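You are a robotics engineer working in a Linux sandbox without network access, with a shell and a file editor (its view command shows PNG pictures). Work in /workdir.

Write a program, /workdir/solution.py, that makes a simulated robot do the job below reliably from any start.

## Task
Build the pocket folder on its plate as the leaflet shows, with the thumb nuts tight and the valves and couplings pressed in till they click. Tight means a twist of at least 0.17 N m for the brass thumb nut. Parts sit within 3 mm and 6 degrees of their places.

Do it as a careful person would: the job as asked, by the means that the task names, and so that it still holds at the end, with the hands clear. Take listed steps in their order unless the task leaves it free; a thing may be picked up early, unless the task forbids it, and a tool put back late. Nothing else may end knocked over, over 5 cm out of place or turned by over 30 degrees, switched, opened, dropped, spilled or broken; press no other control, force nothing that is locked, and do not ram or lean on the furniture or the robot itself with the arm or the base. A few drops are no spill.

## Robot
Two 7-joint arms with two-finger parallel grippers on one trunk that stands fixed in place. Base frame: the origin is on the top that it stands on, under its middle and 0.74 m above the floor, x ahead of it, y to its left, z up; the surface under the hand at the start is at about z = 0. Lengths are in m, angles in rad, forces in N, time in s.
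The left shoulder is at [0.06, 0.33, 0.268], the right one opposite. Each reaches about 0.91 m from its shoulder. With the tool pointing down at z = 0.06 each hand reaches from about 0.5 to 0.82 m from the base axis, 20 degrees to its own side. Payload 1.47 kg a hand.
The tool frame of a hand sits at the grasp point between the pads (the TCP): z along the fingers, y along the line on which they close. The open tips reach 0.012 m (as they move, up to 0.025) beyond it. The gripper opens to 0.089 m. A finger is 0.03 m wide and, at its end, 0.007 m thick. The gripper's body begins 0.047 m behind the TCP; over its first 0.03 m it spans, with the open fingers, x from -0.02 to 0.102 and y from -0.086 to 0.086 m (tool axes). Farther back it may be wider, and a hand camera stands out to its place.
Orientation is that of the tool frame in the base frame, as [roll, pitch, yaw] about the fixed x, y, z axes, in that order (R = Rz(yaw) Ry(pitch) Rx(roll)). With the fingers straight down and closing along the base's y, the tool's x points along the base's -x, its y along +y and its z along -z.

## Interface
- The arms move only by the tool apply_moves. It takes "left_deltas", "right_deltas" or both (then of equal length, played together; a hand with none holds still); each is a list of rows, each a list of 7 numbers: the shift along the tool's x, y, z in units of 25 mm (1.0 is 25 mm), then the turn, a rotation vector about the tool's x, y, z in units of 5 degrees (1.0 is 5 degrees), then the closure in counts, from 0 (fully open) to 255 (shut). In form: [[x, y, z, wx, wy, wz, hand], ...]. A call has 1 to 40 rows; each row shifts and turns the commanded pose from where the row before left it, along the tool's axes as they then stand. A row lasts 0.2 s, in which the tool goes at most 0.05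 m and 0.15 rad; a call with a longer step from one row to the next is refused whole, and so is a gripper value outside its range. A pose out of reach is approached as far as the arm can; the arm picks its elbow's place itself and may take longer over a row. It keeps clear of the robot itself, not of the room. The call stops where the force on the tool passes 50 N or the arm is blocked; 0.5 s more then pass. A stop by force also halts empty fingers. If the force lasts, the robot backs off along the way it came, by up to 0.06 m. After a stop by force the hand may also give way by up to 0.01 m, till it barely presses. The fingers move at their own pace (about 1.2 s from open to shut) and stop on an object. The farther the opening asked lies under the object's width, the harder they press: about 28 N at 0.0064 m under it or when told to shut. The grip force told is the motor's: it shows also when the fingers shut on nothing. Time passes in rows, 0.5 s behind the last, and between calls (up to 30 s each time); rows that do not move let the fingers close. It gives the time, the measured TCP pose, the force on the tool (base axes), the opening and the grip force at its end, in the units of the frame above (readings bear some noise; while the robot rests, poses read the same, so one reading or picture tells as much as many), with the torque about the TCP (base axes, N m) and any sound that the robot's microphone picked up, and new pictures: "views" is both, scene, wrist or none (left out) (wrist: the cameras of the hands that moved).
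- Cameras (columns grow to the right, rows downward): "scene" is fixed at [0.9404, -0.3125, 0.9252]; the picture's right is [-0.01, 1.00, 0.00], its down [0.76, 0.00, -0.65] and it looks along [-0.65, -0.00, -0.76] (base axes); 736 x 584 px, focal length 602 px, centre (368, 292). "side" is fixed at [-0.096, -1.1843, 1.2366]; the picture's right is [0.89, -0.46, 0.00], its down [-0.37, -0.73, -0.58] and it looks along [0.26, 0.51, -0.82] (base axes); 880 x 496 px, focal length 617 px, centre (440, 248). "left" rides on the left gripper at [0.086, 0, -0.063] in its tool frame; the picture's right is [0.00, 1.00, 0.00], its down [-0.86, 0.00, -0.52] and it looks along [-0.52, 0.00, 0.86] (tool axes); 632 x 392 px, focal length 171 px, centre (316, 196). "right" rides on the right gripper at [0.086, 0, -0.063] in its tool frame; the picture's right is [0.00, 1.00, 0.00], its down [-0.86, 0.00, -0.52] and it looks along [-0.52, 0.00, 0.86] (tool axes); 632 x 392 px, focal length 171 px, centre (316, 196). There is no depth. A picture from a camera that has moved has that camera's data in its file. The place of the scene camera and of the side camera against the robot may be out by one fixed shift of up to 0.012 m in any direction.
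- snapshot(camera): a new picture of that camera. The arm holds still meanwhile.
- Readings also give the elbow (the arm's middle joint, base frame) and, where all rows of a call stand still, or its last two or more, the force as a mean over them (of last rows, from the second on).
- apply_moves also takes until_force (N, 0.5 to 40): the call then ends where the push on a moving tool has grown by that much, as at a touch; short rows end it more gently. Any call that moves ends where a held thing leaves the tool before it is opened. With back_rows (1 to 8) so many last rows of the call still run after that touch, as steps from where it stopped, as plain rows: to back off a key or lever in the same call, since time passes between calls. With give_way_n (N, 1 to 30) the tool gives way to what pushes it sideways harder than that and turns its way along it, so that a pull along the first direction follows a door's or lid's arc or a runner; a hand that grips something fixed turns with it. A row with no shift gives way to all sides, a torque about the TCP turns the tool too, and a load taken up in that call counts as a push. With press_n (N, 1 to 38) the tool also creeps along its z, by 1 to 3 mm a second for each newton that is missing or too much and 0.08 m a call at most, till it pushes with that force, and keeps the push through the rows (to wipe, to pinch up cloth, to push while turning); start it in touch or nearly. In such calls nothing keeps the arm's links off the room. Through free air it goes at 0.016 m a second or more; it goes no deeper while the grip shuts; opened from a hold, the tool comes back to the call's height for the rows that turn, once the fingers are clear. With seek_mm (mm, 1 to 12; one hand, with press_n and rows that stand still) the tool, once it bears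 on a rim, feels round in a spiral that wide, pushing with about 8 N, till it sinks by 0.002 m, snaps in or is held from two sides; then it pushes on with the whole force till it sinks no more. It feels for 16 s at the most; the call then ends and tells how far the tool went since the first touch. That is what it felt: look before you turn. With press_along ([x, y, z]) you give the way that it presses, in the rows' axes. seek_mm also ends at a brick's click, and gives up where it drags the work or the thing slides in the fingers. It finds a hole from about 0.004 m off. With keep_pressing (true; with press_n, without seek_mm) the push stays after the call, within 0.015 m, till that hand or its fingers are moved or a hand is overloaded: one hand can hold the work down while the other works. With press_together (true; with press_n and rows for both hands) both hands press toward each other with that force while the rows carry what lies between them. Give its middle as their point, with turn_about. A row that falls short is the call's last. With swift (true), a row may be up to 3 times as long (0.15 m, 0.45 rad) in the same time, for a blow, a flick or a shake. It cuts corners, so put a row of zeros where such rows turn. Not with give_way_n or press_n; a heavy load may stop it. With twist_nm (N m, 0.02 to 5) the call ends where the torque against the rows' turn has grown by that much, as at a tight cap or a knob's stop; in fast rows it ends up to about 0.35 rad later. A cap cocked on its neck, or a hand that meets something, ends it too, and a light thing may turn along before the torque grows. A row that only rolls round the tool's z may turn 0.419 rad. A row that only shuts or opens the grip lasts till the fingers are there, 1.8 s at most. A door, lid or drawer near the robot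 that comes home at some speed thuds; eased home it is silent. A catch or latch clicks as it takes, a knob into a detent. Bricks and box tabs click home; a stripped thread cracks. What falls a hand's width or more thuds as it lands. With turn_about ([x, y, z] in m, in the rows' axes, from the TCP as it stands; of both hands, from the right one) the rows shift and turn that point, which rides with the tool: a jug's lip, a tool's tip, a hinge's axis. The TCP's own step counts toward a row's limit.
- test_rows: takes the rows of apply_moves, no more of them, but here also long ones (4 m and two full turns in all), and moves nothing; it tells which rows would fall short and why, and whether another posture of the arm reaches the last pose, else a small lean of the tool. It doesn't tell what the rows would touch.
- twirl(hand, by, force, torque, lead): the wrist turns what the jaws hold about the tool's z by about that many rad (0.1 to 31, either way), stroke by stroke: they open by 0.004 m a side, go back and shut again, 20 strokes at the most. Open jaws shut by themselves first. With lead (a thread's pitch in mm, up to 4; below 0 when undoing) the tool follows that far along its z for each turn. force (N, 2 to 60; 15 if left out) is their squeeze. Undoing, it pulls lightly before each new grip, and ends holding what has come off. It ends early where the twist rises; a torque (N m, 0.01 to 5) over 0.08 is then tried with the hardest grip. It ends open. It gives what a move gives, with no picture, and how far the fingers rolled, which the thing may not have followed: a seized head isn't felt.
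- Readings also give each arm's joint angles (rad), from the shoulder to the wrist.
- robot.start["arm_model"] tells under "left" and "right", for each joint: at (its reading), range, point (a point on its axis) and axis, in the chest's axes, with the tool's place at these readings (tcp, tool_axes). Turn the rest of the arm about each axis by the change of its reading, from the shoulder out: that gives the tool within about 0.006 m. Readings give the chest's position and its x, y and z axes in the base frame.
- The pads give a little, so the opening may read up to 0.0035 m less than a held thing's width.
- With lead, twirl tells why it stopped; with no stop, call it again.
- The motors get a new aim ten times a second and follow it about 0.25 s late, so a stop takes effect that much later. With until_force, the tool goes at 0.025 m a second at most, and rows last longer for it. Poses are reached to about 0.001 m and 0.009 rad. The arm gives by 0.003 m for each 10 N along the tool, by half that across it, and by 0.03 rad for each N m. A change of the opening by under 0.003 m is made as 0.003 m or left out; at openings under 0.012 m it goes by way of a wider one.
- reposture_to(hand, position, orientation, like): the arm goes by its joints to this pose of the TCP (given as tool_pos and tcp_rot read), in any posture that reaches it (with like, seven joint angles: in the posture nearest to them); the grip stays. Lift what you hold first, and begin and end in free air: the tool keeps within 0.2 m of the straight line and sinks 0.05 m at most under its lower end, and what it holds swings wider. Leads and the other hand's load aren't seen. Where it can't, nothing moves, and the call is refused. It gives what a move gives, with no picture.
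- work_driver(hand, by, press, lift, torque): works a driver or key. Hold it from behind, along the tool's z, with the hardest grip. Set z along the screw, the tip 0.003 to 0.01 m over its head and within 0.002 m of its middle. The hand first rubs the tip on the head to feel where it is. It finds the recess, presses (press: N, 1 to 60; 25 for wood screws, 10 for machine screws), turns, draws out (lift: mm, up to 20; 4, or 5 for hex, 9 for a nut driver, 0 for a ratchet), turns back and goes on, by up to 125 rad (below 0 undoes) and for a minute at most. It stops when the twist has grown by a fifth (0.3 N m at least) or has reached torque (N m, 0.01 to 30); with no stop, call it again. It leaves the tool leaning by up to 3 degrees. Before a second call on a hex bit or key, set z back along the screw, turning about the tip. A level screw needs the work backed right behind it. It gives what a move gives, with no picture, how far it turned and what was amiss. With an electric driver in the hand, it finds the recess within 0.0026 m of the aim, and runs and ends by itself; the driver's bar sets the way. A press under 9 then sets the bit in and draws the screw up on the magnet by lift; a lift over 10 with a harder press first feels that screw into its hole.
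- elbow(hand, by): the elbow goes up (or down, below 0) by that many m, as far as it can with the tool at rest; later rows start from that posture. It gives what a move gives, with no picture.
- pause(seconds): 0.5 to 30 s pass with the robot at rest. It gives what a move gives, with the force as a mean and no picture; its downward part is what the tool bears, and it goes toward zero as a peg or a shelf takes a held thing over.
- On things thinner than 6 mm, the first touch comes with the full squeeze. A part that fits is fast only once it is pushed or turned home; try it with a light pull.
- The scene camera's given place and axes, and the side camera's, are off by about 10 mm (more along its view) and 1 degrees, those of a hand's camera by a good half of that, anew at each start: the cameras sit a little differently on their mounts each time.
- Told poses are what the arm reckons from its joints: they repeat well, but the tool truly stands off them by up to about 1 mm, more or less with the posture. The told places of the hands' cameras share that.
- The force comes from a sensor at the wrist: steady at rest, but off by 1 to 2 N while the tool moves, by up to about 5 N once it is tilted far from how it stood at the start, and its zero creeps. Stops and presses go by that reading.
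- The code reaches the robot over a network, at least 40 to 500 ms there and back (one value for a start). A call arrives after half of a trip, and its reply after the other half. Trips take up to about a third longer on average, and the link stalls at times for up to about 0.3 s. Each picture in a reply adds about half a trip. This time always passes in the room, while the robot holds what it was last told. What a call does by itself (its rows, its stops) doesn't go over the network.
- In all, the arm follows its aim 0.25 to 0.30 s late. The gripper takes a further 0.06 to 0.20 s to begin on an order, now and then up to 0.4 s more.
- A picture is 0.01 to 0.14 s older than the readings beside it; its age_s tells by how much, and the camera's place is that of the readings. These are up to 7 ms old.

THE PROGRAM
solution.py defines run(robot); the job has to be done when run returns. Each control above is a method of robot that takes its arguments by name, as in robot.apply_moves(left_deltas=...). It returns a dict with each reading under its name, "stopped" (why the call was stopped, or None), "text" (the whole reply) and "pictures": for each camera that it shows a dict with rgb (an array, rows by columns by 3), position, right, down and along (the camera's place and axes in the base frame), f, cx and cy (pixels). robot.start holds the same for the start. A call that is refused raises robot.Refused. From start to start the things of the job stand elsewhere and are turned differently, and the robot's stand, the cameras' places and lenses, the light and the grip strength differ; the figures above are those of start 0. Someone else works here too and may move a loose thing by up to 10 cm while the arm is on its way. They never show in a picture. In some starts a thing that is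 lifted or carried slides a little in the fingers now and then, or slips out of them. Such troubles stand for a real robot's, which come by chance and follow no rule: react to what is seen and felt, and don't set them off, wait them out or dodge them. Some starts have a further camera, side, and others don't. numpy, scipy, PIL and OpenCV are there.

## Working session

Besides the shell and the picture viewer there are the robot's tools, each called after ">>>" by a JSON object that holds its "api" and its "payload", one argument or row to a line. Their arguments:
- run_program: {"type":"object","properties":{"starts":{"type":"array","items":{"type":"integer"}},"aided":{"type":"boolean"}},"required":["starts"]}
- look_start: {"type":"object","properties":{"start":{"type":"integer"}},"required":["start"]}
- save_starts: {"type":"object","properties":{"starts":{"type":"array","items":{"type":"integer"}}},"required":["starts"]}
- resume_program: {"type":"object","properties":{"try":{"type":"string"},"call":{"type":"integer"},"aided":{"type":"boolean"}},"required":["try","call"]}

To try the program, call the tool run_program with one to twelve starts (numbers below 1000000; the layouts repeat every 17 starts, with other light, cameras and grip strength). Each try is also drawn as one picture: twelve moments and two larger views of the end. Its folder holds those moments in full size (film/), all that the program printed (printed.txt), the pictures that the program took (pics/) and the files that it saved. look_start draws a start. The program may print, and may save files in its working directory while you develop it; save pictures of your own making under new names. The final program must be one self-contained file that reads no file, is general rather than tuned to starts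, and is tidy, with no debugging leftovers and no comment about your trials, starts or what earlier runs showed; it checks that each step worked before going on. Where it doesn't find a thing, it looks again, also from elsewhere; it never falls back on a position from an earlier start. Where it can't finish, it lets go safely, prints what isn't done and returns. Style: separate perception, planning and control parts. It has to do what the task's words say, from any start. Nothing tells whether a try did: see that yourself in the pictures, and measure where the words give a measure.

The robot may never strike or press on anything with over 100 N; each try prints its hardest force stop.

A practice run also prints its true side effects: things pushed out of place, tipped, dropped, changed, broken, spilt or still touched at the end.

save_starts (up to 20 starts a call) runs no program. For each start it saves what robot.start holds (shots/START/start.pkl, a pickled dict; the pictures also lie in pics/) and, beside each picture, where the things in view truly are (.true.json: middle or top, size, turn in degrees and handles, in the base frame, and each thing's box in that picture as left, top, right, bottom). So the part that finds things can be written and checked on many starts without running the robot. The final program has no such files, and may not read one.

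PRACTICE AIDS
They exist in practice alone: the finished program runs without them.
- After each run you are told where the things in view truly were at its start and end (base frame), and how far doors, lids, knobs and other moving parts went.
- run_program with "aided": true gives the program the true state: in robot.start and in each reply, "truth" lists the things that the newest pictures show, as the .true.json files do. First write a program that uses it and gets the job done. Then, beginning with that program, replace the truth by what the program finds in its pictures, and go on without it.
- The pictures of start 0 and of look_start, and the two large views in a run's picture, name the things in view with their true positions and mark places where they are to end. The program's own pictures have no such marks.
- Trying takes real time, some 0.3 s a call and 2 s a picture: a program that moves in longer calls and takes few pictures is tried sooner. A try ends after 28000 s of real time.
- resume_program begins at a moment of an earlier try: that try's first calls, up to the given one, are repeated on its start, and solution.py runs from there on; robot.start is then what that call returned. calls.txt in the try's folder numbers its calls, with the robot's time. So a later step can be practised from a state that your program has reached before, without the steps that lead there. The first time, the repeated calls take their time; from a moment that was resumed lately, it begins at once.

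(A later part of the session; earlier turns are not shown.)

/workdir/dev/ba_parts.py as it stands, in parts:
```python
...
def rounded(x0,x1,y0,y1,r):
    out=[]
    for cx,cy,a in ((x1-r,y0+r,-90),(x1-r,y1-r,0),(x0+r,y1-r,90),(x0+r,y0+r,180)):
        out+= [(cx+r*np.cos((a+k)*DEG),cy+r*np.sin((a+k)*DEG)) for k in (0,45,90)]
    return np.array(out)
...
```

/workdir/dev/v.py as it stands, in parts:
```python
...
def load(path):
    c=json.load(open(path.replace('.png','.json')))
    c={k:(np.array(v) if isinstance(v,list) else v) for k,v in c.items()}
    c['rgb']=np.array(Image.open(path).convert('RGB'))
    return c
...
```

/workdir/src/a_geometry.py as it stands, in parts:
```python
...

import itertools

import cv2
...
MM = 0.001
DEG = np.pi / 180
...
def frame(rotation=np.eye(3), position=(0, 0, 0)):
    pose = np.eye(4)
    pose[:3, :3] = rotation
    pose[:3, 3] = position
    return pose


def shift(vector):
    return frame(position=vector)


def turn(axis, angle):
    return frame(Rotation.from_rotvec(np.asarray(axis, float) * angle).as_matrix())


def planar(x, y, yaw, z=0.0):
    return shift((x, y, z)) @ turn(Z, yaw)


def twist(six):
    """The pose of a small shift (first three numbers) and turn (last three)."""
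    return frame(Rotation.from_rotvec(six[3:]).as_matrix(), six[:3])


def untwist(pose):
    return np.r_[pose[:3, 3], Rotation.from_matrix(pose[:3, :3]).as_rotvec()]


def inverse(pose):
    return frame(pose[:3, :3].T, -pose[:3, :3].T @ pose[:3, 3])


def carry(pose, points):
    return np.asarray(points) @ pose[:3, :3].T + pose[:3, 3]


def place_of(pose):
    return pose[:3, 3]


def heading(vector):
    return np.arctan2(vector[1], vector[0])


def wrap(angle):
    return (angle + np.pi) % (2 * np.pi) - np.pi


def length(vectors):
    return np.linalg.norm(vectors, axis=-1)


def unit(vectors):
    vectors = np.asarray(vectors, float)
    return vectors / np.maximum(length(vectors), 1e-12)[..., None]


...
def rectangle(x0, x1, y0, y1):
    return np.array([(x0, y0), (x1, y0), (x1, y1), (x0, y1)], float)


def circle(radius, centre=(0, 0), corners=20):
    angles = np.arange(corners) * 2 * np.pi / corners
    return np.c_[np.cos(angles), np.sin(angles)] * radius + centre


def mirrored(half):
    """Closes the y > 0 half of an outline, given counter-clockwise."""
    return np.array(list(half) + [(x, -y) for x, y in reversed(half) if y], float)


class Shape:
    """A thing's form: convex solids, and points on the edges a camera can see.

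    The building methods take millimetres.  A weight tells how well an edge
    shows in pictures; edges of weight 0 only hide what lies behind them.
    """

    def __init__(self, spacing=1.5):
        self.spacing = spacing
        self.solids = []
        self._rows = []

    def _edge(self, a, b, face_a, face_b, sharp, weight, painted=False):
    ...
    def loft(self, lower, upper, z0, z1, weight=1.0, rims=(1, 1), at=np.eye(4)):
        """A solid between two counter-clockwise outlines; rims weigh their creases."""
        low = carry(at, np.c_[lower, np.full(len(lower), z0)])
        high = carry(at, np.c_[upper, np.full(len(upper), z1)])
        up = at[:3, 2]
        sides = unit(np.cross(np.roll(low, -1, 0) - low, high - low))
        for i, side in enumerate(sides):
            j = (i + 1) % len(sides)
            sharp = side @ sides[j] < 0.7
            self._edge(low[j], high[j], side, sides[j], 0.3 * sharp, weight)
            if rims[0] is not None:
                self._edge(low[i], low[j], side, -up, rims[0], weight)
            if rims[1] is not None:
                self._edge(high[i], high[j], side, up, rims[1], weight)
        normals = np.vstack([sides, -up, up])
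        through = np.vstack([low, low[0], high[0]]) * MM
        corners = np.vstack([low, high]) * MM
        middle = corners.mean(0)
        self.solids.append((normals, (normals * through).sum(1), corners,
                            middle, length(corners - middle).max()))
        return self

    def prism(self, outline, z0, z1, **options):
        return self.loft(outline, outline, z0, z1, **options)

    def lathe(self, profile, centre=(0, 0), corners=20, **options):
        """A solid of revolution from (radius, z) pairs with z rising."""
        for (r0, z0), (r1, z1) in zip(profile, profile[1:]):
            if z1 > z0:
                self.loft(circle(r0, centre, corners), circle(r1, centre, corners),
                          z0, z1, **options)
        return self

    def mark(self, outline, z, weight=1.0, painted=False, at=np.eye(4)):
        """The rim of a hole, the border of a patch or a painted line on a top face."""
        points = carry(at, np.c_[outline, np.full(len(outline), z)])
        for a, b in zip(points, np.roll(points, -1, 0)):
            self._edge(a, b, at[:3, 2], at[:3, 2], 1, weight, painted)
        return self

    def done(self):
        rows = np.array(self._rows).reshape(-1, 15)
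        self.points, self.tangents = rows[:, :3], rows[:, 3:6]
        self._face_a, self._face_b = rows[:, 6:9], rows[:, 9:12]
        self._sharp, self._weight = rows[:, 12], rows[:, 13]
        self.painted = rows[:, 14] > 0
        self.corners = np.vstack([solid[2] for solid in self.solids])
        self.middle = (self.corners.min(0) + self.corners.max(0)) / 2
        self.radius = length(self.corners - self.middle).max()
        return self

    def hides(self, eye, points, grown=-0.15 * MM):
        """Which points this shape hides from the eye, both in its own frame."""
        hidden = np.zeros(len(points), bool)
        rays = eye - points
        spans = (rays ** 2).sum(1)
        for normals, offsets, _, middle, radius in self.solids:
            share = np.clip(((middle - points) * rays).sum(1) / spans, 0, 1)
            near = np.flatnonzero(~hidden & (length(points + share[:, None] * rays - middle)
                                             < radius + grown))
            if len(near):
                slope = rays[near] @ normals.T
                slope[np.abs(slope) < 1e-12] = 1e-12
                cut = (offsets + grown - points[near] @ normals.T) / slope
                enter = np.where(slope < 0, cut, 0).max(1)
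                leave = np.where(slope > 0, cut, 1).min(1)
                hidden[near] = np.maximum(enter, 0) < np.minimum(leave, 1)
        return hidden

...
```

```bash
cd /workdir; cat > src/d1_robot.py <<'EOF'


# =============================================================================
# Planning
# =============================================================================

JOINT_LOW = np.array([-3.054, -2.025, -3.054, -0.052, -3.054, -1.658, -3.054])
JOINT_HIGH = np.array([3.054, 2.059, 3.054, 3.159, 3.054, 3.107, 3.054])
UPPER_ARM = np.array([0.0525, 0, 0.293])
FOREARM = np.array([-0.0775, 0, 0.3425])
WRIST_TO_TCP = np.array([-0.076, 0, 0.247])
FLANGE = turn(Z, np.pi)

# Balls (x, y, z, radius in mm) that cover the right arm's links, from the foot to the wrist.
LINK_BALLS = [
    [(0, 0, z, 47) for z in (-250, -220, -190, -160, -130)],
    [(0, 0, -110, 47), (0, -20, -60, 47), (0, -20, 0, 47)],
    [(0, 30, 0, 47), (0, 65, 30, 45), (0, 70, 90, 45), (0, 45, 120, 45), (0, 0, 120, 47),
     (0, 0, 170, 45)],
    [(-52, 0, -80, 44), (-40, 10, -40, 44), (0, 25, 0, 44)],
    [(0, -20, 0, 43), (0, -65, 0, 40), (-40, -65, 40, 40), (-77, -60, 80, 40), (-77, 0, 90, 42),
     (-77, 0, 150, 40)],
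    [(0, 0, -170, 40), (0, -20, -120, 37), (0, -55, -70, 30), (0, -62, 0, 36)],
    [(0, 20, 0, 40), (-40, 0, 0, 42), (-76, 0, 0, 40), (-76, 0, 50, 40)],
]
BALL_LINK = np.concatenate([[link] * len(balls) for link, balls in enumerate(LINK_BALLS)])
BALL_PAIRS = np.nonzero(BALL_LINK[:, None] >= BALL_LINK + 3 + (BALL_LINK[:, None] < 5))
MAST_BALLS = MM * np.array(
    [(0, 0, z, 48) for z in (10, 35, 60)] + [(x, 0, 105, 32) for x in range(-90, 60, 28)]
    + [(-8 - 152 * s, 0, 120 + 630 * s, 24) for s in np.linspace(0, 1, 24)] + [(-120, 0, 820, 80)])


def turns(axis, angles):
    """A stack of poses, each turned about the y or z axis."""
    a, b = (0, 1) if axis is Z else (2, 0)
    poses = np.zeros(np.shape(angles) + (4, 4)) + np.eye(4)
    poses[..., a, a] = poses[..., b, b] = np.cos(angles)
    poses[..., b, a] = np.sin(angles)
    poses[..., a, b] = -poses[..., b, a]
    return poses


class Linkage:
    """Forward and inverse kinematics of one arm.  Joints count as on the right arm."""

    def __init__(self, side, start):
        mirror = -1 if side == "left" else 1
        self.signs = np.array([mirror, 1, mirror, 1, mirror, 1, mirror])
        self.shoulder = np.add(start["chest position"], start["arm_model"][side]["point"][1])
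        balls = np.concatenate(LINK_BALLS) * MM
        self.centres, self.radii = balls[:, :3] * (1, mirror, 1), balls[:, 3]

    def frames(self, joints):
        """The poses of the foot, the six links and the tool, for rows of joint angles."""
        q = np.atleast_2d(joints).T
        steps = [turns(Z, q[0]), turns(Y, q[1]), turns(Z, q[2]) @ shift(UPPER_ARM),
                 turns(Y, q[3]), shift(FOREARM) @ turns(Z, q[4]), turns(Y, q[5]),
                 shift(WRIST_TO_TCP) @ turns(Z, q[6]) @ FLANGE]
        poses = [np.tile(shift(self.shoulder), (q.shape[1], 1, 1))]
        for step in steps:
            poses.append(poses[-1] @ step)
        return np.stack(poses, 1)

    def tool(self, joints):
        return self.frames(joints)[:, -1]

    def balls(self, frames):
        links = frames[:, BALL_LINK]
        return np.einsum("nbij,bj->nbi", links[..., :3, :3], self.centres) + links[..., :3, 3]

    def solve(self, pose, rolls=np.linspace(-2.85, 2.85, 58), spare=0.1):
        """All postures that reach the pose with the last joint at one of the given angles."""
        sixth = pose @ FLANGE @ turns(Z, -rolls) @ shift(-WRIST_TO_TCP)
        span = np.einsum("nji,nj->ni", sixth[:, :3, :3], sixth[:, :3, 3] - self.shoulder)
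        upper, fore = length(UPPER_ARM), length(FOREARM)
        straight = np.arccos(UPPER_ARM @ FOREARM / (upper * fore))
        found = []
        with np.errstate(invalid="ignore"):
            q4 = straight + np.arccos((length(span) ** 2 - upper ** 2 - fore ** 2)
                                      / (2 * upper * fore))
            local = turns(Y, -q4)[:, :3, :3] @ UPPER_ARM + FOREARM
            spread = np.arccos(local[:, 2] / np.hypot(span[:, 0], span[:, 2]))
            for branch in (spread, -spread):
                q6 = wrap(np.arctan2(-span[:, 0], span[:, 2]) + branch)
                fifth = np.einsum("nij,nj->ni", turns(Y, q6)[:, :3, :3], span)
                q5 = wrap(np.arctan2(0, local[:, 0]) - np.arctan2(fifth[:, 1], fifth[:, 0]))
                third = sixth @ turns(Y, -q6) @ turns(Z, -q5) @ turns(Y, -q4)
                for sign in (1, -1):
                    found.append(np.c_[np.arctan2(sign * third[:, 1, 2], sign * third[:, 0, 2]),
                                       sign * np.arccos(third[:, 2, 2]),
                                       np.arctan2(sign * third[:, 2, 1], -sign * third[:, 2, 0]),
                                       q4, q5, q6, rolls])
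            found = np.vstack(found)
            within = ((found > JOINT_LOW + spare) & (found < JOINT_HIGH - spare)).all(1)
            return found[within & (found[:, 3] > straight + 0.35)]

    def follow(self, joints, pose):
        """The posture at a nearby pose that lies nearest to the given one, or None."""
        found = self.solve(pose, joints[6] + np.linspace(-0.5, 0.5, 21), spare=0.05)
        if len(found):
            nearest = found[length(found - joints).argmin()]
            if np.abs(nearest - joints).max() < 0.8:
                return nearest
        return None
EOF
cat > /tmp/t.py <<'EOF'
exec(open('/workdir/src/a_geometry.py').read()); exec(open('/workdir/src/d1_robot.py').read())
import pickle,time
np.set_printoptions(precision=3,suppress=True,linewidth=200)
for s in range(17):
    st=pickle.load(open(f'/workdir/shots/{s}/start.pkl','rb'))
    for side in ('left','right'):
        k=Linkage(side,st); q=np.array(st[side+'_joint angles'])*k.signs
        T=frame(Rotation.from_euler('xyz',st[side+'_tcp_rot']).as_matrix(),st[side+'_tool_pos'])
        e=untwist(inverse(T)@k.tool(q)[0]); t=time.time(); S=k.solve(T); t=time.time()-t
        print(s,side,q,e*1000,len(S),np.abs(k.tool(S)-T).max()<1e-9,np.abs(k.follow(q,T)-q).max().round(3),round(t*1000,1))
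EOF
python /tmp/t.py
```

```text
0 left [-0.785  0.08  -0.077  1.674  0.007  1.388  2.278] [-0.068 -0.144 -0.156  0.987 -0.451  1.028] 41 True 0.019 0.4
0 right [-1.489 -0.251 -0.058  2.21  -0.016  1.183  1.604] [ 1.027  0.014  0.268 -0.348  0.434  1.124] 61 True 0.005 0.3
1 left [-0.62   0.218 -0.126  1.667  0.028  1.258  2.389] [ 0.401 -0.535  0.62   0.249  0.086  0.656] 31 True 0.004 0.3
1 right [-1.393 -0.267 -0.14   2.129 -0.038  1.276  1.627] [ 0.438 -0.381 -0.481  1.686 -0.523  1.917] 61 True 0.003 0.3
2 left [ 0.894 -0.506 -0.503  2.194 -0.239  1.407 -2.655] [ 0.222  0.036  0.716 -0.521  0.435  0.378] 68 True 0.002 0.4
2 right [ 0.517  0.164  0.199  1.543 -0.033  1.438 -2.423] [ 0.193  0.259  0.473 -0.168 -0.163 -0.774] 34 True 0.002 0.3
3 left [-0.648 -0.394  0.293  2.307  0.117  1.213  2.724] [-0.319 -0.568 -0.223  0.813 -1.877  1.169] 67 True 0.002 0.3
3 right [ 1.079 -0.408 -0.403  2.11  -0.161  1.414 -2.412] [ 0.276  0.251  0.518  1.748 -0.34  -0.454] 57 True 0.004 0.3
4 left [ 0.981 -0.408 -0.305  2.018 -0.12   1.517 -2.436] [ 0.377  0.179  0.98   2.139  1.228 -0.398] 48 True 0.002 0.3
4 right [ 0.482  0.164  0.237  1.689 -0.04   1.295 -2.417] [ 0.465  0.324  0.74   0.811  1.18  -2.899] 34 True 0.015 0.3
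5 left [-0.522  0.208 -0.223  1.693  0.047  1.246  2.386] [ 0.426 -0.749  0.042  1.208  0.82   1.358] 29 True 0.005 0.3
5 right [-1.538 -0.264 -0.01   1.981 -0.002  1.424  1.593] [ 0.298 -0.116  0.036  0.159 -0.644 -0.823] 49 True 0.009 0.3
6 left [-0.988 -0.766  0.55   2.199  0.372  1.627  2.592] [ 0.314  0.016  0.803 -0.925 -0.016  0.44 ] 83 True 0.003 0.3
6 right [ 0.616 -0.176  0.065  1.857  0.012  1.463 -2.461] [-0.261 -0.898  0.43   1.714  0.497  1.326] 30 True 0.001 0.3
7 left [-1.33  -0.737  0.728  2.115  0.464  1.616  2.417] [-0.022 -0.116  0.315  0.134 -0.405  0.675] 69 True 0.001 0.3
7 right [ 0.251  0.066  0.269  1.614 -0.017  1.464 -2.621] [ 0.249  0.167 -0.252 -0.939 -1.668  0.93 ] 34 True 0.02 0.3
8 left [-1.073 -0.483  0.414  2.15   0.19   1.442  2.414] [ 0.013 -0.03   0.197 -1.239  0.034  0.68 ] 62 True 0.001 0.3
8 right [ 1.079 -0.459 -0.419  2.166 -0.183  1.403 -2.41 ] [-0.04  -0.056 -0.124 -0.891 -1.042  1.884] 64 True 0.006 0.3
9 left [-0.548  0.187 -0.178  1.438  0.033  1.518  2.417] [-0.145 -0.539 -0.198  0.383 -1.151  0.653] 32 True 0.003 0.3
9 right [-1.031 -0.482  0.738  2.168  0.325  1.354  2.716] [ 0.051  0.6   -0.157 -0.397 -0.384 -0.252] 62 True 0.001 0.3
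10 left [-1.059 -0.382  0.377  2.005  0.138  1.494  2.423] [-0.469 -0.237  0.427  0.98  -0.553  0.454] 48 True 0.003 0.3
10 right [ 1.332 -0.689 -0.799  2.251 -0.48   1.429 -2.407] [-0.078 -0.202 -0.193 -0.673 -1.595  0.479] 68 True 0.002 0.3
11 left [-1.36  -0.583  0.799  2.157  0.41   1.428  2.429] [ 0.324 -0.402  0.182 -0.204  1.719  1.598] 63 True 0.003 0.3
11 right [ 0.644 -0.173  0.045  2.124  0.009  1.19  -2.457] [-0.11  -0.038  0.01  -0.341  0.052  1.198] 45 True 0.005 0.3
12 left [ 0.942 -0.654 -0.356  2.176 -0.213  1.588 -2.491] [-0.179  0.016  0.219 -0.263  0.254 -0.08 ] 75 True 0.001 0.3
12 right [ 0.778  0.077  0.084  1.714 -0.005  1.351 -2.281] [ 0.132 -0.151  0.49   0.667  1.281 -0.657] 42 True 0.017 0.3
13 left [-0.368  0.279 -0.351  1.457  0.096  1.422  2.419] [-0.501 -0.41  -0.416 -0.171 -2.435 -0.312] 32 True 0.008 0.3
13 right [-1.283 -0.387  0.696  1.939  0.246  1.506  2.501] [-0.153 -0.697 -0.288 -0.297 -1.978  1.351] 38 True 0.002 0.3
14 left [-0.661 -0.377  0.283  2.215  0.108  1.29   2.714] [-0.134  0.226  0.084  0.441  0.357 -0.183] 63 True 0.003 0.3
14 right [ 1.058 -0.527 -0.417  2.217 -0.208  1.417 -2.419] [ 0.271 -0.007  0.8   -0.038 -0.137  0.496] 70 True 0.003 0.3
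15 left [-1.077 -0.538  0.424  2.169  0.215  1.473  2.412] [-0.109 -0.025  0.042  0.424 -1.018  1.532] 68 True 0.003 0.3
15 right [ 1.042 -0.417 -0.375  2.07  -0.15   1.463 -2.429] [-0.27  -0.061 -0.044 -0.916 -0.739 -0.679] 55 True 0.003 0.3
16 left [-0.475 -0.066 -0.061  1.977 -0.003  1.229  2.606] [-0.928  0.193 -0.361 -0.866 -1.875  0.868] 45 True 0.014 0.3
16 right [ 1.246 -0.59  -0.976  2.227 -0.497  1.309 -2.642] [ 0.205 -0.303  0.73   0.747  1.269  0.358] 65 True 0.001 0.3
```

```bash
cd /workdir; python - <<'EOF'
s=open('src/a_geometry.py').read()
s=s.replace('''def mirrored(half):''','''def rounded(x0, x1, y0, y1, radius):
    centres = rectangle(x0 + radius, x1 - radius, y0 + radius, y1 - radius)
    arcs = np.roll(circle(radius, corners=8), 4, 0)
    return np.array([centre + arcs[(2 * i + k) % 8] for i, centre in enumerate(centres)
                     for k in range(3)])


def mirrored(half):''')
s=s.replace('''        self.solids = []
        self._rows = []
''','''        self._solids, self._boxes, self._rows = [], [], []
''')
s=s.replace('''        self.solids.append((normals, (normals * through).sum(1), corners,
                            middle, length(corners - middle).max()))
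        return self
''','''        self._solids.append((normals, (normals * through).sum(1), corners,
                             middle, length(corners - middle).max()))
        both = np.vstack([lower, upper])
        least, most = np.r_[both.min(0), z0], np.r_[both.max(0), z1]
        self._boxes.append((frame(at[:3, :3], carry(at, (least + most) / 2) * MM),
                            (most - least) / 2 * MM))
        return self

    def block(self, x0, x1, y0, y1, z0, z1, **options):
        """A box that shows no edges."""
        return self.prism(rectangle(x0, x1, min(y0, y1), max(y0, y1)), z0, z1, weight=0, **options)
''')
s=s.replace("for solid in self.solids])","for solid in self._solids])\n        self.boxes = Boxes(*map(np.array, zip(*self._boxes)))").replace("in self.solids:","in self._solids:")
s=s.replace('''class Shape:''','''class Boxes:
    """Boxes given by their poses and half sizes."""

    def __init__(self, poses, halves):
        self.poses, self.halves = poses, halves

    def __getitem__(self, index):
        return Boxes(self.poses[index], self.halves[index])

    @staticmethod
    def joined(groups):
        return Boxes(np.concatenate([np.zeros((0, 4, 4))] + [group.poses for group in groups]),
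                     np.concatenate([np.zeros((0, 3))] + [group.halves for group in groups]))

    def at(self, poses):
        """These boxes carried by a pose, or by each of a stack of poses in turn."""
        moved = (np.reshape(poses, (-1, 1, 4, 4)) @ self.poses).reshape(-1, 4, 4)
        return Boxes(moved, np.resize(self.halves, (len(moved), 3)))

    def floors(self):
        return self.poses[:, 2, 3] - (np.abs(self.poses[:, 2, :3]) * self.halves).sum(1)

    def distances(self, points):
        """From each box (rows) to each point (columns)."""
        local = (points - self.poses[:, None, :3, 3]) @ self.poses[:, :3, :3]
        return length(np.maximum(np.abs(local) - self.halves[:, None], 0))

    def gaps(self, others, limit):
        """For each box the gap to the nearest of the others, below 0 where they cut."""
        gaps = np.full(len(self.poses), limit)
        centres, radii = self.poses[:, :3, 3], length(self.halves)
        middle = centres.mean(0)
        others = others[others.distances(middle)[:, 0]
                        < (length(centres - middle) + radii).max() + limit]
        j, i = np.nonzero(others.distances(centres) < radii + limit)
        back = self.poses[i, :3, :3]
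        theirs = others.poses[j, :3, :3].transpose(0, 2, 1) @ back
        offset = (others.poses[j, None, :3, 3] - centres[i, None]) @ back
        crossed = np.cross(np.eye(3)[:, None], theirs[:, None]).reshape(-1, 9, 3)
        crossed[length(crossed) < 1e-6] = X
        axes = np.concatenate([np.zeros_like(theirs) + np.eye(3), theirs, unit(crossed)], 1)
        apart = (np.abs((axes * offset).sum(2)) - (np.abs(axes) * self.halves[i, None]).sum(2)
                 - (np.abs(axes @ theirs.transpose(0, 2, 1)) * others.halves[j, None]).sum(2))
        np.minimum.at(gaps, i, apart.max(1))
        return gaps


class Shape:''')
s=s.replace('''def place_of(pose):''','''def raised(pose, height):
    return shift((0, 0, height)) @ pose


def place_of(pose):''')
s=s.replace("import itertools\n","import functools\nimport itertools\n")
open('src/a_geometry.py','w').write(s)
EOF
cat > src/b_models.py <<'EOF'


# =============================================================================
# Models
# =============================================================================

DOWN = frame(np.diag([-1.0, 1.0, -1.0]))
FULL_OPENING = 88.8 * MM
PAD_HALF = 15 * MM
FINGER_BOXES = 4


def tip_reach(opening):
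    """How far the fingertips reach beyond the TCP; they swing on 55 mm links."""
    return np.sqrt(55 ** 2 - (opening / MM / 2 - 8.95) ** 2) * MM - 30 * MM


@functools.lru_cache(maxsize=None)
def _gripper(opening_mm):
    half, tip = opening_mm / 2, tip_reach(opening_mm * MM) / MM
    shape = Shape()
    for side in (1, -1):
        shape.block(-15, 15, side * half, side * (half + 7), tip - 12, tip)
        shape.block(-15, 15, side * half, side * (half + 14), tip - 40, tip - 12)
    for side in (1, -1):
        shape.block(-18, 18, side * (half + 4), side * (half + 30), -47, tip - 34)
    wide = max(54, half + 45)
    shape.block(-28, 28, -wide, wide, -80, -45)
    shape.block(-41, 41, -52, 52, -175, -80)
    shape.block(-66, -35, -20, 20, -119, -71)
    shape.block(35, 100, -12, 12, -168, -88)
    shape.block(-18, 18, -18, 18, -18, 18, at=shift((93, 0, -75)) @ turn(Y, -31 * DEG))
    return shape.done()


def gripper(opening):
    """The gripper in its tool frame: the finger boxes come first, the camera comes last."""
    return _gripper(round(opening / MM * 2) / 2)


# The plate's frame has x toward the leaflet and its origin on the table.
PLATE_TOP = 14
POCKET = mirrored([(88, 66), (-20, 60), (-50, 0)])
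KNOB_X = 28.3
BAR_OFFSET, CYLINDER_SPAN = 21, 66


def _fold_frames():
    """For each folded edge of the pocket a frame at its middle, with y pointing outward."""
    frames = []
    for a, b in zip(POCKET, POCKET[1:]):
        frames.append(planar(*(a + b) / 2 * MM, heading(a - b), PLATE_TOP * MM))
    return frames


TEMPLATE_SEAT = planar(KNOB_X * MM, 0, 0, PLATE_TOP * MM)
BAR_SEATS = [fold @ shift((0, BAR_OFFSET * MM, 0)) for fold in _fold_frames()]
CYLINDER_SEATS = [seat @ planar(0, CYLINDER_SPAN * MM, -90 * DEG) for seat in BAR_SEATS]
BAR_HOLES = (32, 20, 20, 32)
MANIFOLD_SEAT = planar(124 * MM, 0, -90 * DEG, PLATE_TOP * MM)
NUT_SEAT = shift((0, 0, 30 * MM))
VALVE_SEAT = shift((33 * MM, 0, 30 * MM))
RED_SEAT, GREEN_SEAT = shift((-20 * MM, 0, 22 * MM)), shift((20 * MM, 0, 22 * MM))


def _plate():
    shape = Shape(4).prism(rectangle(-149, 149, -184, 184), 0, PLATE_TOP, rims=(0, 0))
    shape.mark(mirrored([(88.2, 66.25), (-20.2, 60.2), (-50.35, 0)]), PLATE_TOP, 2, painted=True)
    pins = [((64, y), 3, 9) for y in (36, -36)] + [((124, 48), 3, 15), ((124, -48), 4.5, 15)]
    for seat, hole in zip(BAR_SEATS, BAR_HOLES):
        pins += [(carry(seat, (x * MM, 0, 0))[:2] / MM, 3, 9) for x in (hole, -hole)]
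    pins += [(place_of(seat)[:2] / MM, 3, 41) for seat in CYLINDER_SEATS]
    for centre, radius, height in pins:
        shape.prism(circle(radius, centre, 8), PLATE_TOP, PLATE_TOP + height, weight=0)
    return shape.done()


def _template():
    shape = Shape(3).prism(POCKET - (KNOB_X, 0), 0, 2, rims=(0, 0))
    shape.lathe([(7, 2), (7, 10)], rims=(0, 0), weight=0.5)
    shape.lathe([(11, 10), (11, 23), (9.5, 24.5)], rims=(0, 0))
    for y in (36, -36):
        shape.mark(circle(3.6, (64 - KNOB_X, y), 12), 2, 0.5)
    return shape.done()


def _bar(half, hole):
    outline = np.array([(4 - half, -17), (half - 4, -17), (half, -8), (half, 11), (-half, 11),
                        (-half, -8)])
    shape = Shape().prism(outline, 0, 3, rims=(0, 0))
    shape.prism(rectangle(-11, 11, -11, 11), 3, 15, rims=(None, 0.3))
    shape.lathe([(2.9, 15), (2.9, 25.5), (2, 27)], corners=12, rims=(0, 0), weight=0.5)
    for x in (hole, -hole):
        shape.mark(circle(3.6, (x, 0), 16), 3, 0.6)
    return shape.done()


def _cylinder():
    shape = Shape().prism(rounded(-12.8, 42.9, -15, 15, 2), 0, 30, rims=(0, 0.2))
    shape.lathe([(2.5, 43), (2.5, 58)], corners=12, rims=(None, None), weight=0.4,
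                at=shift((0, 0, 19.5)) @ turn(Y, 90 * DEG))
    shape.lathe([(8, 16.5), (8, 23.3)], (CYLINDER_SPAN, 0), rims=(0, 0.5), weight=0.6)
    shape.mark(circle(3.6, (CYLINDER_SPAN, 0), 16), 23.3, 0.6).mark(circle(3.6, corners=16), 30)
    return shape.mark(circle(3.25, (33, 0), 16), 30).mark(circle(5.75, (33, 0)), 30).done()


def _nut():
    shape = Shape(2).lathe([(7, 0), (7, 4)], weight=0)
    shape.lathe([(12.5, 4), (12.5, 14)], corners=32, rims=(0, 0.5))
    return shape.mark(circle(2.8, corners=16), 14).done()


def _valve():
    shape = Shape().lathe([(1.5, -11), (2.4, -9.5), (2.4, 0)], corners=12, rims=(0, 0), weight=0.7)
    shape.lathe([(7, 0), (7, 15.7)], rims=(0.4, 0.4))
    return shape.lathe([(5.4, 15.7), (5.4, 24)], rims=(0, 0.3), weight=0.7).done()


def _coupling():
    shape = Shape().lathe([(2.8, -12.2), (3.75, -10.7), (3.75, 0)], corners=16, rims=(0, 0))
    shape.lathe([(8.7, 0), (8.7, 19.8)], corners=24, rims=(0.3, 0.3))
    return shape.lathe([(4.7, 19.8), (4.7, 29), (3.7, 32)], corners=16, rims=(0, 0)).done()


def _manifold():
    shape = Shape(2).prism(rounded(-62, 62, -15, 15, 3), 0, 22, rims=(0, 1), weight=0.6)
    for x, radius in ((-20, 12.45), (20, 12.45), (-20, 4.4), (20, 4.4), (-48, 3.5), (48, 5)):
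        shape.mark(circle(radius, (x, 0), 32 if radius > 5 else 16), 22)
    return shape.done()


def _rack():
    shape = Shape(3).prism(rounded(-76, 76, -39, 39, 3), 0, 16, rims=(0, 0.3))
    for x in (-54.8, -18.3, 18.3, 54.8):
        shape.mark(circle(4.1, (x, 19.8), 12), 16)
    for x in (-25.4, 25.4):
        shape.mark(circle(5.1, (x, -18.8), 12), 16)
    return shape.done()


PLATE = _plate()
EOF
cat > src/d2_paths.py <<'EOF'


class Workspace:
    """Tells how much room an arm has among the things, the robot itself and the room."""

    LIMIT = 0.03
    SELF_MARGIN = 0.012
    LINK_MARGIN = 0.02
    BOUNDS = np.array([(-0.5, -1.1, 0.0), (0.92, 1.1, 1.0)])

    def __init__(self, arm, other_balls, obstacles, opening, load=None):
        self.arm, self.obstacles = arm, obstacles
        self.balls = np.vstack([MAST_BALLS, other_balls])
        self.tool = Boxes.joined([gripper(opening).boxes] + ([load] if load else []))

    def tool_room(self, poses):
        """The gap between the gripper with its load and the things or the table."""
        boxes = self.tool.at(poses)
        gaps = np.minimum(boxes.gaps(self.obstacles, self.LIMIT), boxes.floors())
        return gaps.reshape(-1, len(self.tool.poses)).min(1)

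    def arm_room(self, joints):
        """What is left of the margins round the links, and between the robot's own parts."""
        frames = self.arm.frames(joints)
        centres, radii = self.arm.balls(frames), self.arm.radii
        a, b = BALL_PAIRS
        own = (length(centres[:, a] - centres[:, b]) - radii[a] - radii[b]).min(1)
        outer, outer_radii = centres[:, BALL_LINK > 1], radii[BALL_LINK > 1]
        others = (length(outer[:, :, None] - self.balls[:, :3]) - self.balls[:, 3]).min(2)
        near = np.concatenate([centres[:, BALL_LINK < 5],
                               np.zeros((len(frames), 1, 1)) + self.balls[:, :3]], 1)
        local = (near - frames[:, -1, None, :3, 3]) @ frames[:, -1, :3, :3]
        tool = self.tool.distances(local.reshape(-1, 3)).min(0).reshape(len(frames), -1)
        tool -= np.r_[radii[BALL_LINK < 5], self.balls[:, 3]]
        things = np.minimum(outer - self.BOUNDS[0], self.BOUNDS[1] - outer).min(2)
        tall = self.obstacles[self.obstacles.halves.max(1) > 0.02]
        things = np.minimum(things, tall.distances(outer.reshape(-1, 3))
                            .min(0, initial=1).reshape(things.shape))
        robot = np.min([own, (others - outer_radii).min(1), tool.min(1)], 0)
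        return np.minimum(robot - self.SELF_MARGIN,
                          (things - outer_radii).min(1) - self.LINK_MARGIN)

    def postures(self, pose, near, count=6):
        """The best free postures at a pose, as (cost, joints)."""
        joints = self.arm.solve(pose)
        costs = strain(joints) + 0.15 * length((joints - near) * JOINT_WEIGHTS)
        order = np.argsort(costs)
        found = []
        for start in range(0, len(order), 24):
            batch = order[start:start + 24]
            rooms = self.arm_room(joints[batch])
            found += [(costs[i] + 40 * max(0, 0.025 - room), i)
                      for i, room in zip(batch, rooms) if room > 0]
            if len(found) >= count:
                break
        return [(cost, joints[i]) for cost, i in sorted(found)[:count]]


JOINT_WEIGHTS = np.array([1, 1, 0.8, 0.8, 0.6, 0.6, 0.3])


def strain(joints):
    """How awkward postures are: near the joints' ends, with a low elbow or a twisted wrist."""
    spare = np.minimum(joints - JOINT_LOW, JOINT_HIGH - joints)
    return (3 * np.maximum(0.45 - spare, 0).sum(-1) + 0.25 * np.abs(joints[..., 4])
            + 0.1 * np.abs(joints[..., 2]) + 2 * np.maximum(np.abs(joints[..., 1]) - 0.9, 0)
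            + 2 * np.maximum(0.35 - np.abs(np.sin(joints[..., 5])), 0))


class PathPlanner:
    """Finds ways through joint space that keep clear of everything."""

    TOOL_MARGIN = 0.015

    def __init__(self, space, start, goal):
        self.space, self.start, self.goal = space, start, goal
        ends = np.array([start, goal])
        self.arm_margin = min(0.01, space.arm_room(ends).min() - 0.002)
        self.tool_margin = min(self.TOOL_MARGIN,
                               space.tool_room(space.arm.tool(ends)).min() - 0.002)

    def free(self, a, b):
        steps = int(length((b - a) * JOINT_WEIGHTS) / 0.04) + 2
        line = np.linspace(a, b, steps)
        for part in (line[::6], line):
            if (self.space.arm_room(part).min() < self.arm_margin
                    or self.space.tool_room(self.space.arm.tool(part)).min() < self.tool_margin):
                return False
        return True

    def plan(self):
        """The postures to go through, ending with the goal, or None."""
        if self.free(self.start, self.goal):
            return self._in_pieces([self.start, self.goal])
        path = self._over_one_point() or self._grow_trees()
        return path and self._in_pieces(self._shortened(path))

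    def _over_one_point(self):
        random = np.random.default_rng(0)
        scales = np.repeat([0.12, 0.25, 0.5, 0.9], 25)[:, None]
        shares = random.uniform(0.15, 0.85, (len(scales), 1))
        points = (self.start + shares * (self.goal - self.start)
                  + random.normal(size=(len(scales), 7)) * scales)
        for point in np.clip(points, JOINT_LOW + 0.15, JOINT_HIGH - 0.15):
            if self.free(point, point) and self.free(self.start, point) \
                    and self.free(point, self.goal):
                return [self.start, point, self.goal]
        return None

    def _grow_trees(self):
        random = np.random.default_rng(0)
        trees = [[[self.start]], [[self.goal]]]
        for attempt in range(600):
            target = random.uniform(JOINT_LOW + 0.15, JOINT_HIGH - 0.15)
            growing, waiting = trees[attempt % 2], trees[1 - attempt % 2]
            branch = min(growing, key=lambda way: length((way[-1] - target) * JOINT_WEIGHTS))
            point = branch[-1] + unit(target - branch[-1]) * 0.9
            if self.free(branch[-1], point):
                growing.append(branch + [point])
                other = min(waiting, key=lambda way: length((way[-1] - point) * JOINT_WEIGHTS))
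                if self.free(point, other[-1]):
                    path = growing[-1] + other[::-1]
                    return path[::-1] if attempt % 2 else path
        return None

    def _shortened(self, path):
        kept, index = [path[0]], 0
        while index < len(path) - 1:
            index = next(k for k in range(len(path) - 1, index, -1)
                         if k == index + 1 or self.free(path[index], path[k]))
            kept.append(path[index])
        return kept

    def _in_pieces(self, path):
        """Cuts a path into pieces in which the tool goes nearly straight and doesn't sink."""
        pieces = []
        for a, b in zip(path, path[1:]):
            places = self.space.arm.tool(np.linspace(a, b, 12))[:, :3, 3]
            along = unit(places[-1] - places[0])
            aside = length(np.cross(places - places[0], along)).max()
            overshoot = length(places - (places[0] + places[-1]) / 2).max() \
                - length(places[-1] - places[0]) / 2
            sink = min(places[0, 2], places[-1, 2]) - places[:, 2].min()
            if max(aside, overshoot) > 0.13 or sink > 0.03:
                pieces += self._in_pieces([a, (a + b) / 2, b])
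            else:
                pieces.append(b)
        return pieces


def arm_balls(arm, joints):
    """An arm with its gripper as rows of centre and radius."""
    frames = arm.frames(joints)
    hand = np.array([(0, 0, -0.14, 0.06), (0, 0, -0.07, 0.09), (0, 0, -0.01, 0.065),
                     (0.08, 0, -0.1, 0.06)])
    return np.r_[np.c_[arm.balls(frames)[0], arm.radii],
                 np.c_[carry(frames[0, -1], hand[:, :3]), hand[:, 3]]]
EOF
cat > src/e_control.py <<'EOF'


# =============================================================================
# Control
# =============================================================================

class Setback(Exception):
    """A step didn't work; the message tells how."""


class Hand:
    """One arm with its gripper.  Both hands share the newest readings."""

    ROW_SHIFT, ROW_TURN = 0.025, 5 * DEG

    def __init__(self, robot, side, readings):
        self.robot, self.side, self.readings = robot, side, readings
        self.arm = Linkage(side, robot.start)
        self.aim = self.pose
        self.asked = self.opening

    def _read(self, name):
        return np.array(self.readings[f"{self.side}_{name}"])

    @property
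    def pose(self):
        return frame(Rotation.from_euler("xyz", self._read("tcp_rot")).as_matrix(),
                     self._read("tool_pos"))

    @property
    def joints(self):
        return self._read("joint angles") * self.arm.signs

    @property
    def opening(self):
        return float(self._read("grip_width"))

    @property
    def force(self):
        return self._read("contact_force")

    def _note(self, reply, aim=None):
        """Keeps the readings, and the commanded pose as far as it is known."""
        self.readings.update(reply)
        self.aim = self.pose
        if aim is not None and not reply["stopped"]:
            off = untwist(inverse(aim) @ self.pose)
            if length(off[:3]) < 1.5 * MM and length(off[3:]) < 0.8 * DEG:
                self.aim = aim
        return reply

    def _rows(self, goal, step):
        away = place_of(goal) - place_of(self.aim)
        turning = untwist(inverse(self.aim) @ goal)[3:]
        count = int(np.ceil(max(length(away) / step, length(turning) / 0.1, 1e-9)))
        rows, pose = [], self.aim
        for _ in range(count):
            six = np.r_[away @ pose[:3, :3], turning] / count
            rows.append(np.r_[six[:3] / self.ROW_SHIFT, six[3:] / self.ROW_TURN])
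            pose = pose @ twist(six)
        return rows

    def _play(self, rows, aim, **options):
        closure = np.clip(255 * (1 - self.asked / FULL_OPENING), 0, 255)
        rows = [np.r_[row, closure].tolist() for row in rows]
        return self._note(self.robot.apply_moves(**{f"{self.side}_deltas": rows}, **options), aim)

    def move(self, goal, step=0.025, **options):
        """Goes straight to a pose and comes to rest there."""
        step = max(step, length(place_of(goal) - place_of(self.aim)) / 37)
        return self._play(self._rows(goal, step) + [np.zeros(6)] * 2, goal, **options)

    def set_opening(self, opening):
        self.asked = opening
        return self._play([np.zeros(6)], self.aim)

    def go_by_joints(self, joints):
        goal = self.arm.tool(joints)[0]
        return self._note(self.robot.reposture_to(
            hand=self.side, position=place_of(goal).tolist(),
            orientation=Rotation.from_matrix(goal[:3, :3]).as_euler("xyz").tolist(),
            like=(joints * self.arm.signs).tolist()), goal)

    def picture(self):
        return self.robot.snapshot(camera=self.side)["pictures"][self.side]
EOF
cat > dev/lib.py <<'EOF'
import glob,pickle,sys,time,json,os
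for _f in sorted(glob.glob('/workdir/src/*.py')): exec(compile(open(_f).read(),_f,'exec'))
from PIL import Image
np.set_printoptions(precision=4,suppress=True,linewidth=200)
def save(a,p): Image.fromarray(np.clip(a,0,255).astype(np.uint8)).save(p)
def tile(ims,n):
    ims=list(ims)
    while len(ims)%n: ims.append(ims[0]*0)
    return np.vstack([np.hstack(ims[i:i+n]) for i in range(0,len(ims),n)])
EOF
cat > solution.py <<'EOF'
exec(open('/workdir/dev/lib.py').read())
def run(robot):
    rd=dict(robot.start); H={s:Hand(robot,s,rd) for s in ('left','right')}
    none=Boxes.joined([])
    def space(h): 
        o=H['left' if h.side=='right' else 'right']; return Workspace(h.arm,arm_balls(o.arm,o.joints),none,h.opening)
    def travel(h,T,pick=0):
        t=time.time(); sp=space(h); ps=sp.postures(T,h.joints)
        if not ps: print('no posture',place_of(T)); return
        c,q=ps[min(pick,len(ps)-1)]; path=PathPlanner(sp,h.joints,q).plan(); t=time.time()-t
        if not path: print('no path'); return
        for w in path:
            q0=h.joints; c0=rd['clock']
            try: o=h.go_by_joints(w)
            except robot.Refused as e: print('REFUSED',place_of(T),w,'room',sp.arm_room(np.linspace(q0,w,20)).min(),e); return
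            print(h.side,place_of(T),'n',len(path),'dq %.2f dt %.1f err %.3f room %.3f plan %.2f'%(np.abs(w-q0).max(),rd['clock']-c0,np.abs(h.joints-w).max(),sp.arm_room(np.linspace(q0,w,20)).min(),t),np.round(w,2),o['stopped'])
        return True
    L,R=H['left'],H['right']
    for h in (L,R): h.move(raised(h.pose,0.38-h.pose[2,3]))
    travel(L,planar(0.05,0.7,90*DEG,0.38)@DOWN)
    R.set_opening(0.04)
    rng=np.random.default_rng(1)
    for k in range(26):
        if k<18: r=rng.uniform(0.085,0.2); a=rng.uniform(-2.5,2.5); p=np.array([0.06,-0.33])+r*np.array([np.cos(a),np.sin(a)])
        else: r=rng.uniform(0.08,0.15); a=rng.uniform(-2.2,1.0); p=r*np.array([np.cos(a),np.sin(a)])
        best=None
        for i in range(40):
            T=planar(*p,rng.uniform(-3.14,3.14),0.15)@DOWN@turn(Y,-rng.choice([0,15,30])*DEG)
            if space(R).postures(T,R.joints): best=T; break
        if best is None: print('none',p,r); continue
        if travel(R,best):
            g=raised(best,-0.06); q=R.arm.follow(R.joints,g)
            rows=[np.r_[r_,140].tolist() for r_ in R._rows(g,0.025)]
            print('   down',None if q is None else round(space(R).arm_room(q)[0],3),robot.test_rows(right_deltas=rows)['text'][:200].replace('\n',' '))
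            if q is not None and space(R).arm_room(q)[0]>0:
                o=R.move(g); print('   went',(place_of(R.pose)-place_of(g))*1000,'drift',np.round(R.joints-q,2),round(space(R).arm_room(R.joints)[0],3),o['stopped']); R.move(best)
EOF
python -c "exec(open('solution.py').read())"
```

```text
(no output)
```

>>> {"api": "run_program", "payload": {
  "starts": [3]
}}

```text
start 3: the program ran to its end; ended at 170 s after 97 calls; force stops 0; side effects: none; picture: runs/012_start3/film.png
truly, at the start (base frame, m): pocket template middle [0.564, 0.542, 0.013], turned 70.0 degrees; long folding bar middle [0.029, 0.591, 0.014], turned -89.0 degrees; air cylinder middle [0.207, -0.118, 0.015], turned -65.0 degrees; short folding bar middle [0.225, 0.597, 0.014], turned -107.0 degrees; air cylinder middle [0.253, -0.289, 0.015], turned -13.0 degrees; short folding bar middle [0.003, 0.432, 0.014], turned -132.0 degrees; air cylinder middle [0.403, -0.308, 0.015], turned 141.0 degrees; long folding bar middle [0.384, 0.512, 0.014], turned -20.0 degrees; air cylinder middle [0.568, -0.088, 0.015], turned 95.0 degrees; air manifold middle [0.328, 0.692, 0.011], turned -161.0 degrees; brass thumb nut middle [0.196, -0.236, 0.007], turned 167.0 degrees; throttle valve middle [0.354, -0.213, 0.007], turned -57.0 degrees; brass thumb nut middle [0.183, -0.041, 0.007], turned -113.0 degrees; throttle valve middle [0.439, -0.015, 0.007], turned -6.0 degrees; brass thumb nut middle [0.086, 0.028, 0.007], turned 16.0 degrees; throttle valve middle [0.297, -0.204, 0.007], turned 145.0 degrees
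truly, at the end (base frame, m): pocket template middle [0.564, 0.542, 0.013], turned 70.0 degrees; long folding bar middle [0.029, 0.591, 0.014], turned -89.0 degrees; air cylinder middle [0.207, -0.118, 0.015], turned -65.0 degrees; short folding bar middle [0.225, 0.597, 0.014], turned -107.0 degrees; air cylinder middle [0.182, -0.33, 0.015], turned -19.0 degrees; short folding bar middle [0.003, 0.432, 0.014], turned -132.0 degrees; air cylinder middle [0.403, -0.308, 0.015], turned 141.0 degrees; long folding bar middle [0.384, 0.512, 0.014], turned -20.0 degrees; air cylinder middle [0.568, -0.088, 0.015], turned 95.0 degrees; air manifold middle [0.328, 0.692, 0.011], turned -161.0 degrees; brass thumb nut middle [0.196, -0.236, 0.007], turned 167.0 degrees; throttle valve middle [0.354, -0.213, 0.007], turned -57.0 degrees; brass thumb nut middle [0.183, -0.041, 0.007], turned -113.0 degrees; throttle valve middle [0.439, -0.015, 0.007], turned -6.0 degrees; brass thumb nut middle [0.086, 0.028, 0.007], turned 16.0 degrees; throttle valve middle [0.297, -0.204, 0.007], turned 145.0 degrees
4 -0.21  2.77 -1.97 -0.17 -1.31] None
right [ 0.1341 -0.0248  0.15  ] n 4 dq 1.02 dt 2.2 err 0.027 room 0.078 plan 0.06 [ 0.48 -0.65 -1.24  2.86 -1.34  0.66 -1.35] None
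right [ 0.1341 -0.0248  0.15  ] n 4 dq 0.90 dt 2.8 err 0.020 room 0.078 plan 0.06 [ 0.7  -0.49 -0.36  2.71 -0.69  0.85 -1.1 ] None
right [ 0.1341 -0.0248  0.15  ] n 4 dq 0.86 dt 2.0 err 0.005 room 0.026 plan 0.06 [ 0.92 -0.33  0.52  2.56 -0.04  1.04 -0.85] None
   down -0.003 every row is in reach
right [-0.069 -0.114  0.15 ] n 6 dq 0.71 dt 3.3 err 0.012 room 0.026 plan 0.38 [ 1.03 -0.45 -0.02  1.85  0.41  1.39 -0.78] None
right [-0.069 -0.114  0.15 ] n 6 dq 0.70 dt 1.8 err 0.006 room 0.040 plan 0.38 [ 1.15 -0.57 -0.56  1.15  0.87  1.73 -0.72] None
right [-0.069 -0.114  0.15 ] n 6 dq 0.70 dt 2.5 err 0.004 room 0.025 plan 0.38 [ 1.3  -0.93  0.14  1.36  0.82  1.54 -0.18] None
right [-0.069 -0.114  0.15 ] n 6 dq 0.70 dt 2.6 err 0.011 room 0.045 plan 0.38 [ 1.45 -1.28  0.84  1.58  0.77  1.35  0.36] None
right [-0.069 -0.114  0.15 ] n 6 dq 0.56 dt 1.6 err 0.010 room 0.097 plan 0.38 [ 1.67 -0.9   0.59  2.14  0.39  1.24 -0.15] None
right [-0.069 -0.114  0.15 ] n 6 dq 0.56 dt 1.7 err 0.027 room 0.012 plan 0.38 [ 1.88 -0.51  0.34  2.71  0.01  1.13 -0.65] None
   down 0.001 every row is in reach
   went [-0.0804  0.5879 -0.3   ] drift [ 0.02  0.01 -0.02 -0.   -0.01 -0.    0.01] 0.001 None
right [-0.0248 -0.1106  0.15  ] n 1 dq 0.98 dt 2.1 err 0.006 room 0.003 plan 0.01 [ 1.86 -0.8   0.08  2.92  0.07  1.02 -1.65] None
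   down 0.004 every row is in reach
   went [ 0.1366 -0.3582  0.3   ] drift [ 0. -0. -0.  0. -0.  0.  0.] 0.004 None
right [ 0.1307 -0.0353  0.15  ] n 2 dq 0.95 dt 2.3 err 0.057 room 0.004 plan 0.06 [ 1.81 -1.11 -0.6   2.55 -0.1   1.63 -0.71] None
right [ 0.1307 -0.0353  0.15  ] n 2 dq 2.81 dt 4.1 err 0.048 room 0.021 plan 0.06 [ 1.5  -0.61 -0.31  2.85  0.07  0.75  2.05] None
   down 0.02 every row is in reach
   went [ 0.1603 -0.2212 -0.2   ] drift [-0.01  0.    0.01  0.    0.01 -0.   -0.01] 0.02 None
right [ 0.1264 -0.0355  0.15  ] n 1 dq 2.43 dt 3.8 err 0.015 room 0.015 plan 0.01 [ 1.34 -0.27  0.08  2.53 -0.09  1.13 -0.35] None
   down -0.019 every row is in reach
right [-0.037  -0.0903  0.15  ] n 7 dq 0.91 dt 2.9 err 0.041 room 0.016 plan 0.42 [ 1.79 -0.62 -0.82  1.8   0.39  0.79  0.04] None
REFUSED [-0.037  -0.0903  0.15  ] [ 2.2522 -0.964  -1.7367  1.0773  0.8578  0.4536  0.445 ] room 0.1811817013235038 it found no way there; nothing moved
none [ 0.093  -0.0038] 0.0930755575547666
```

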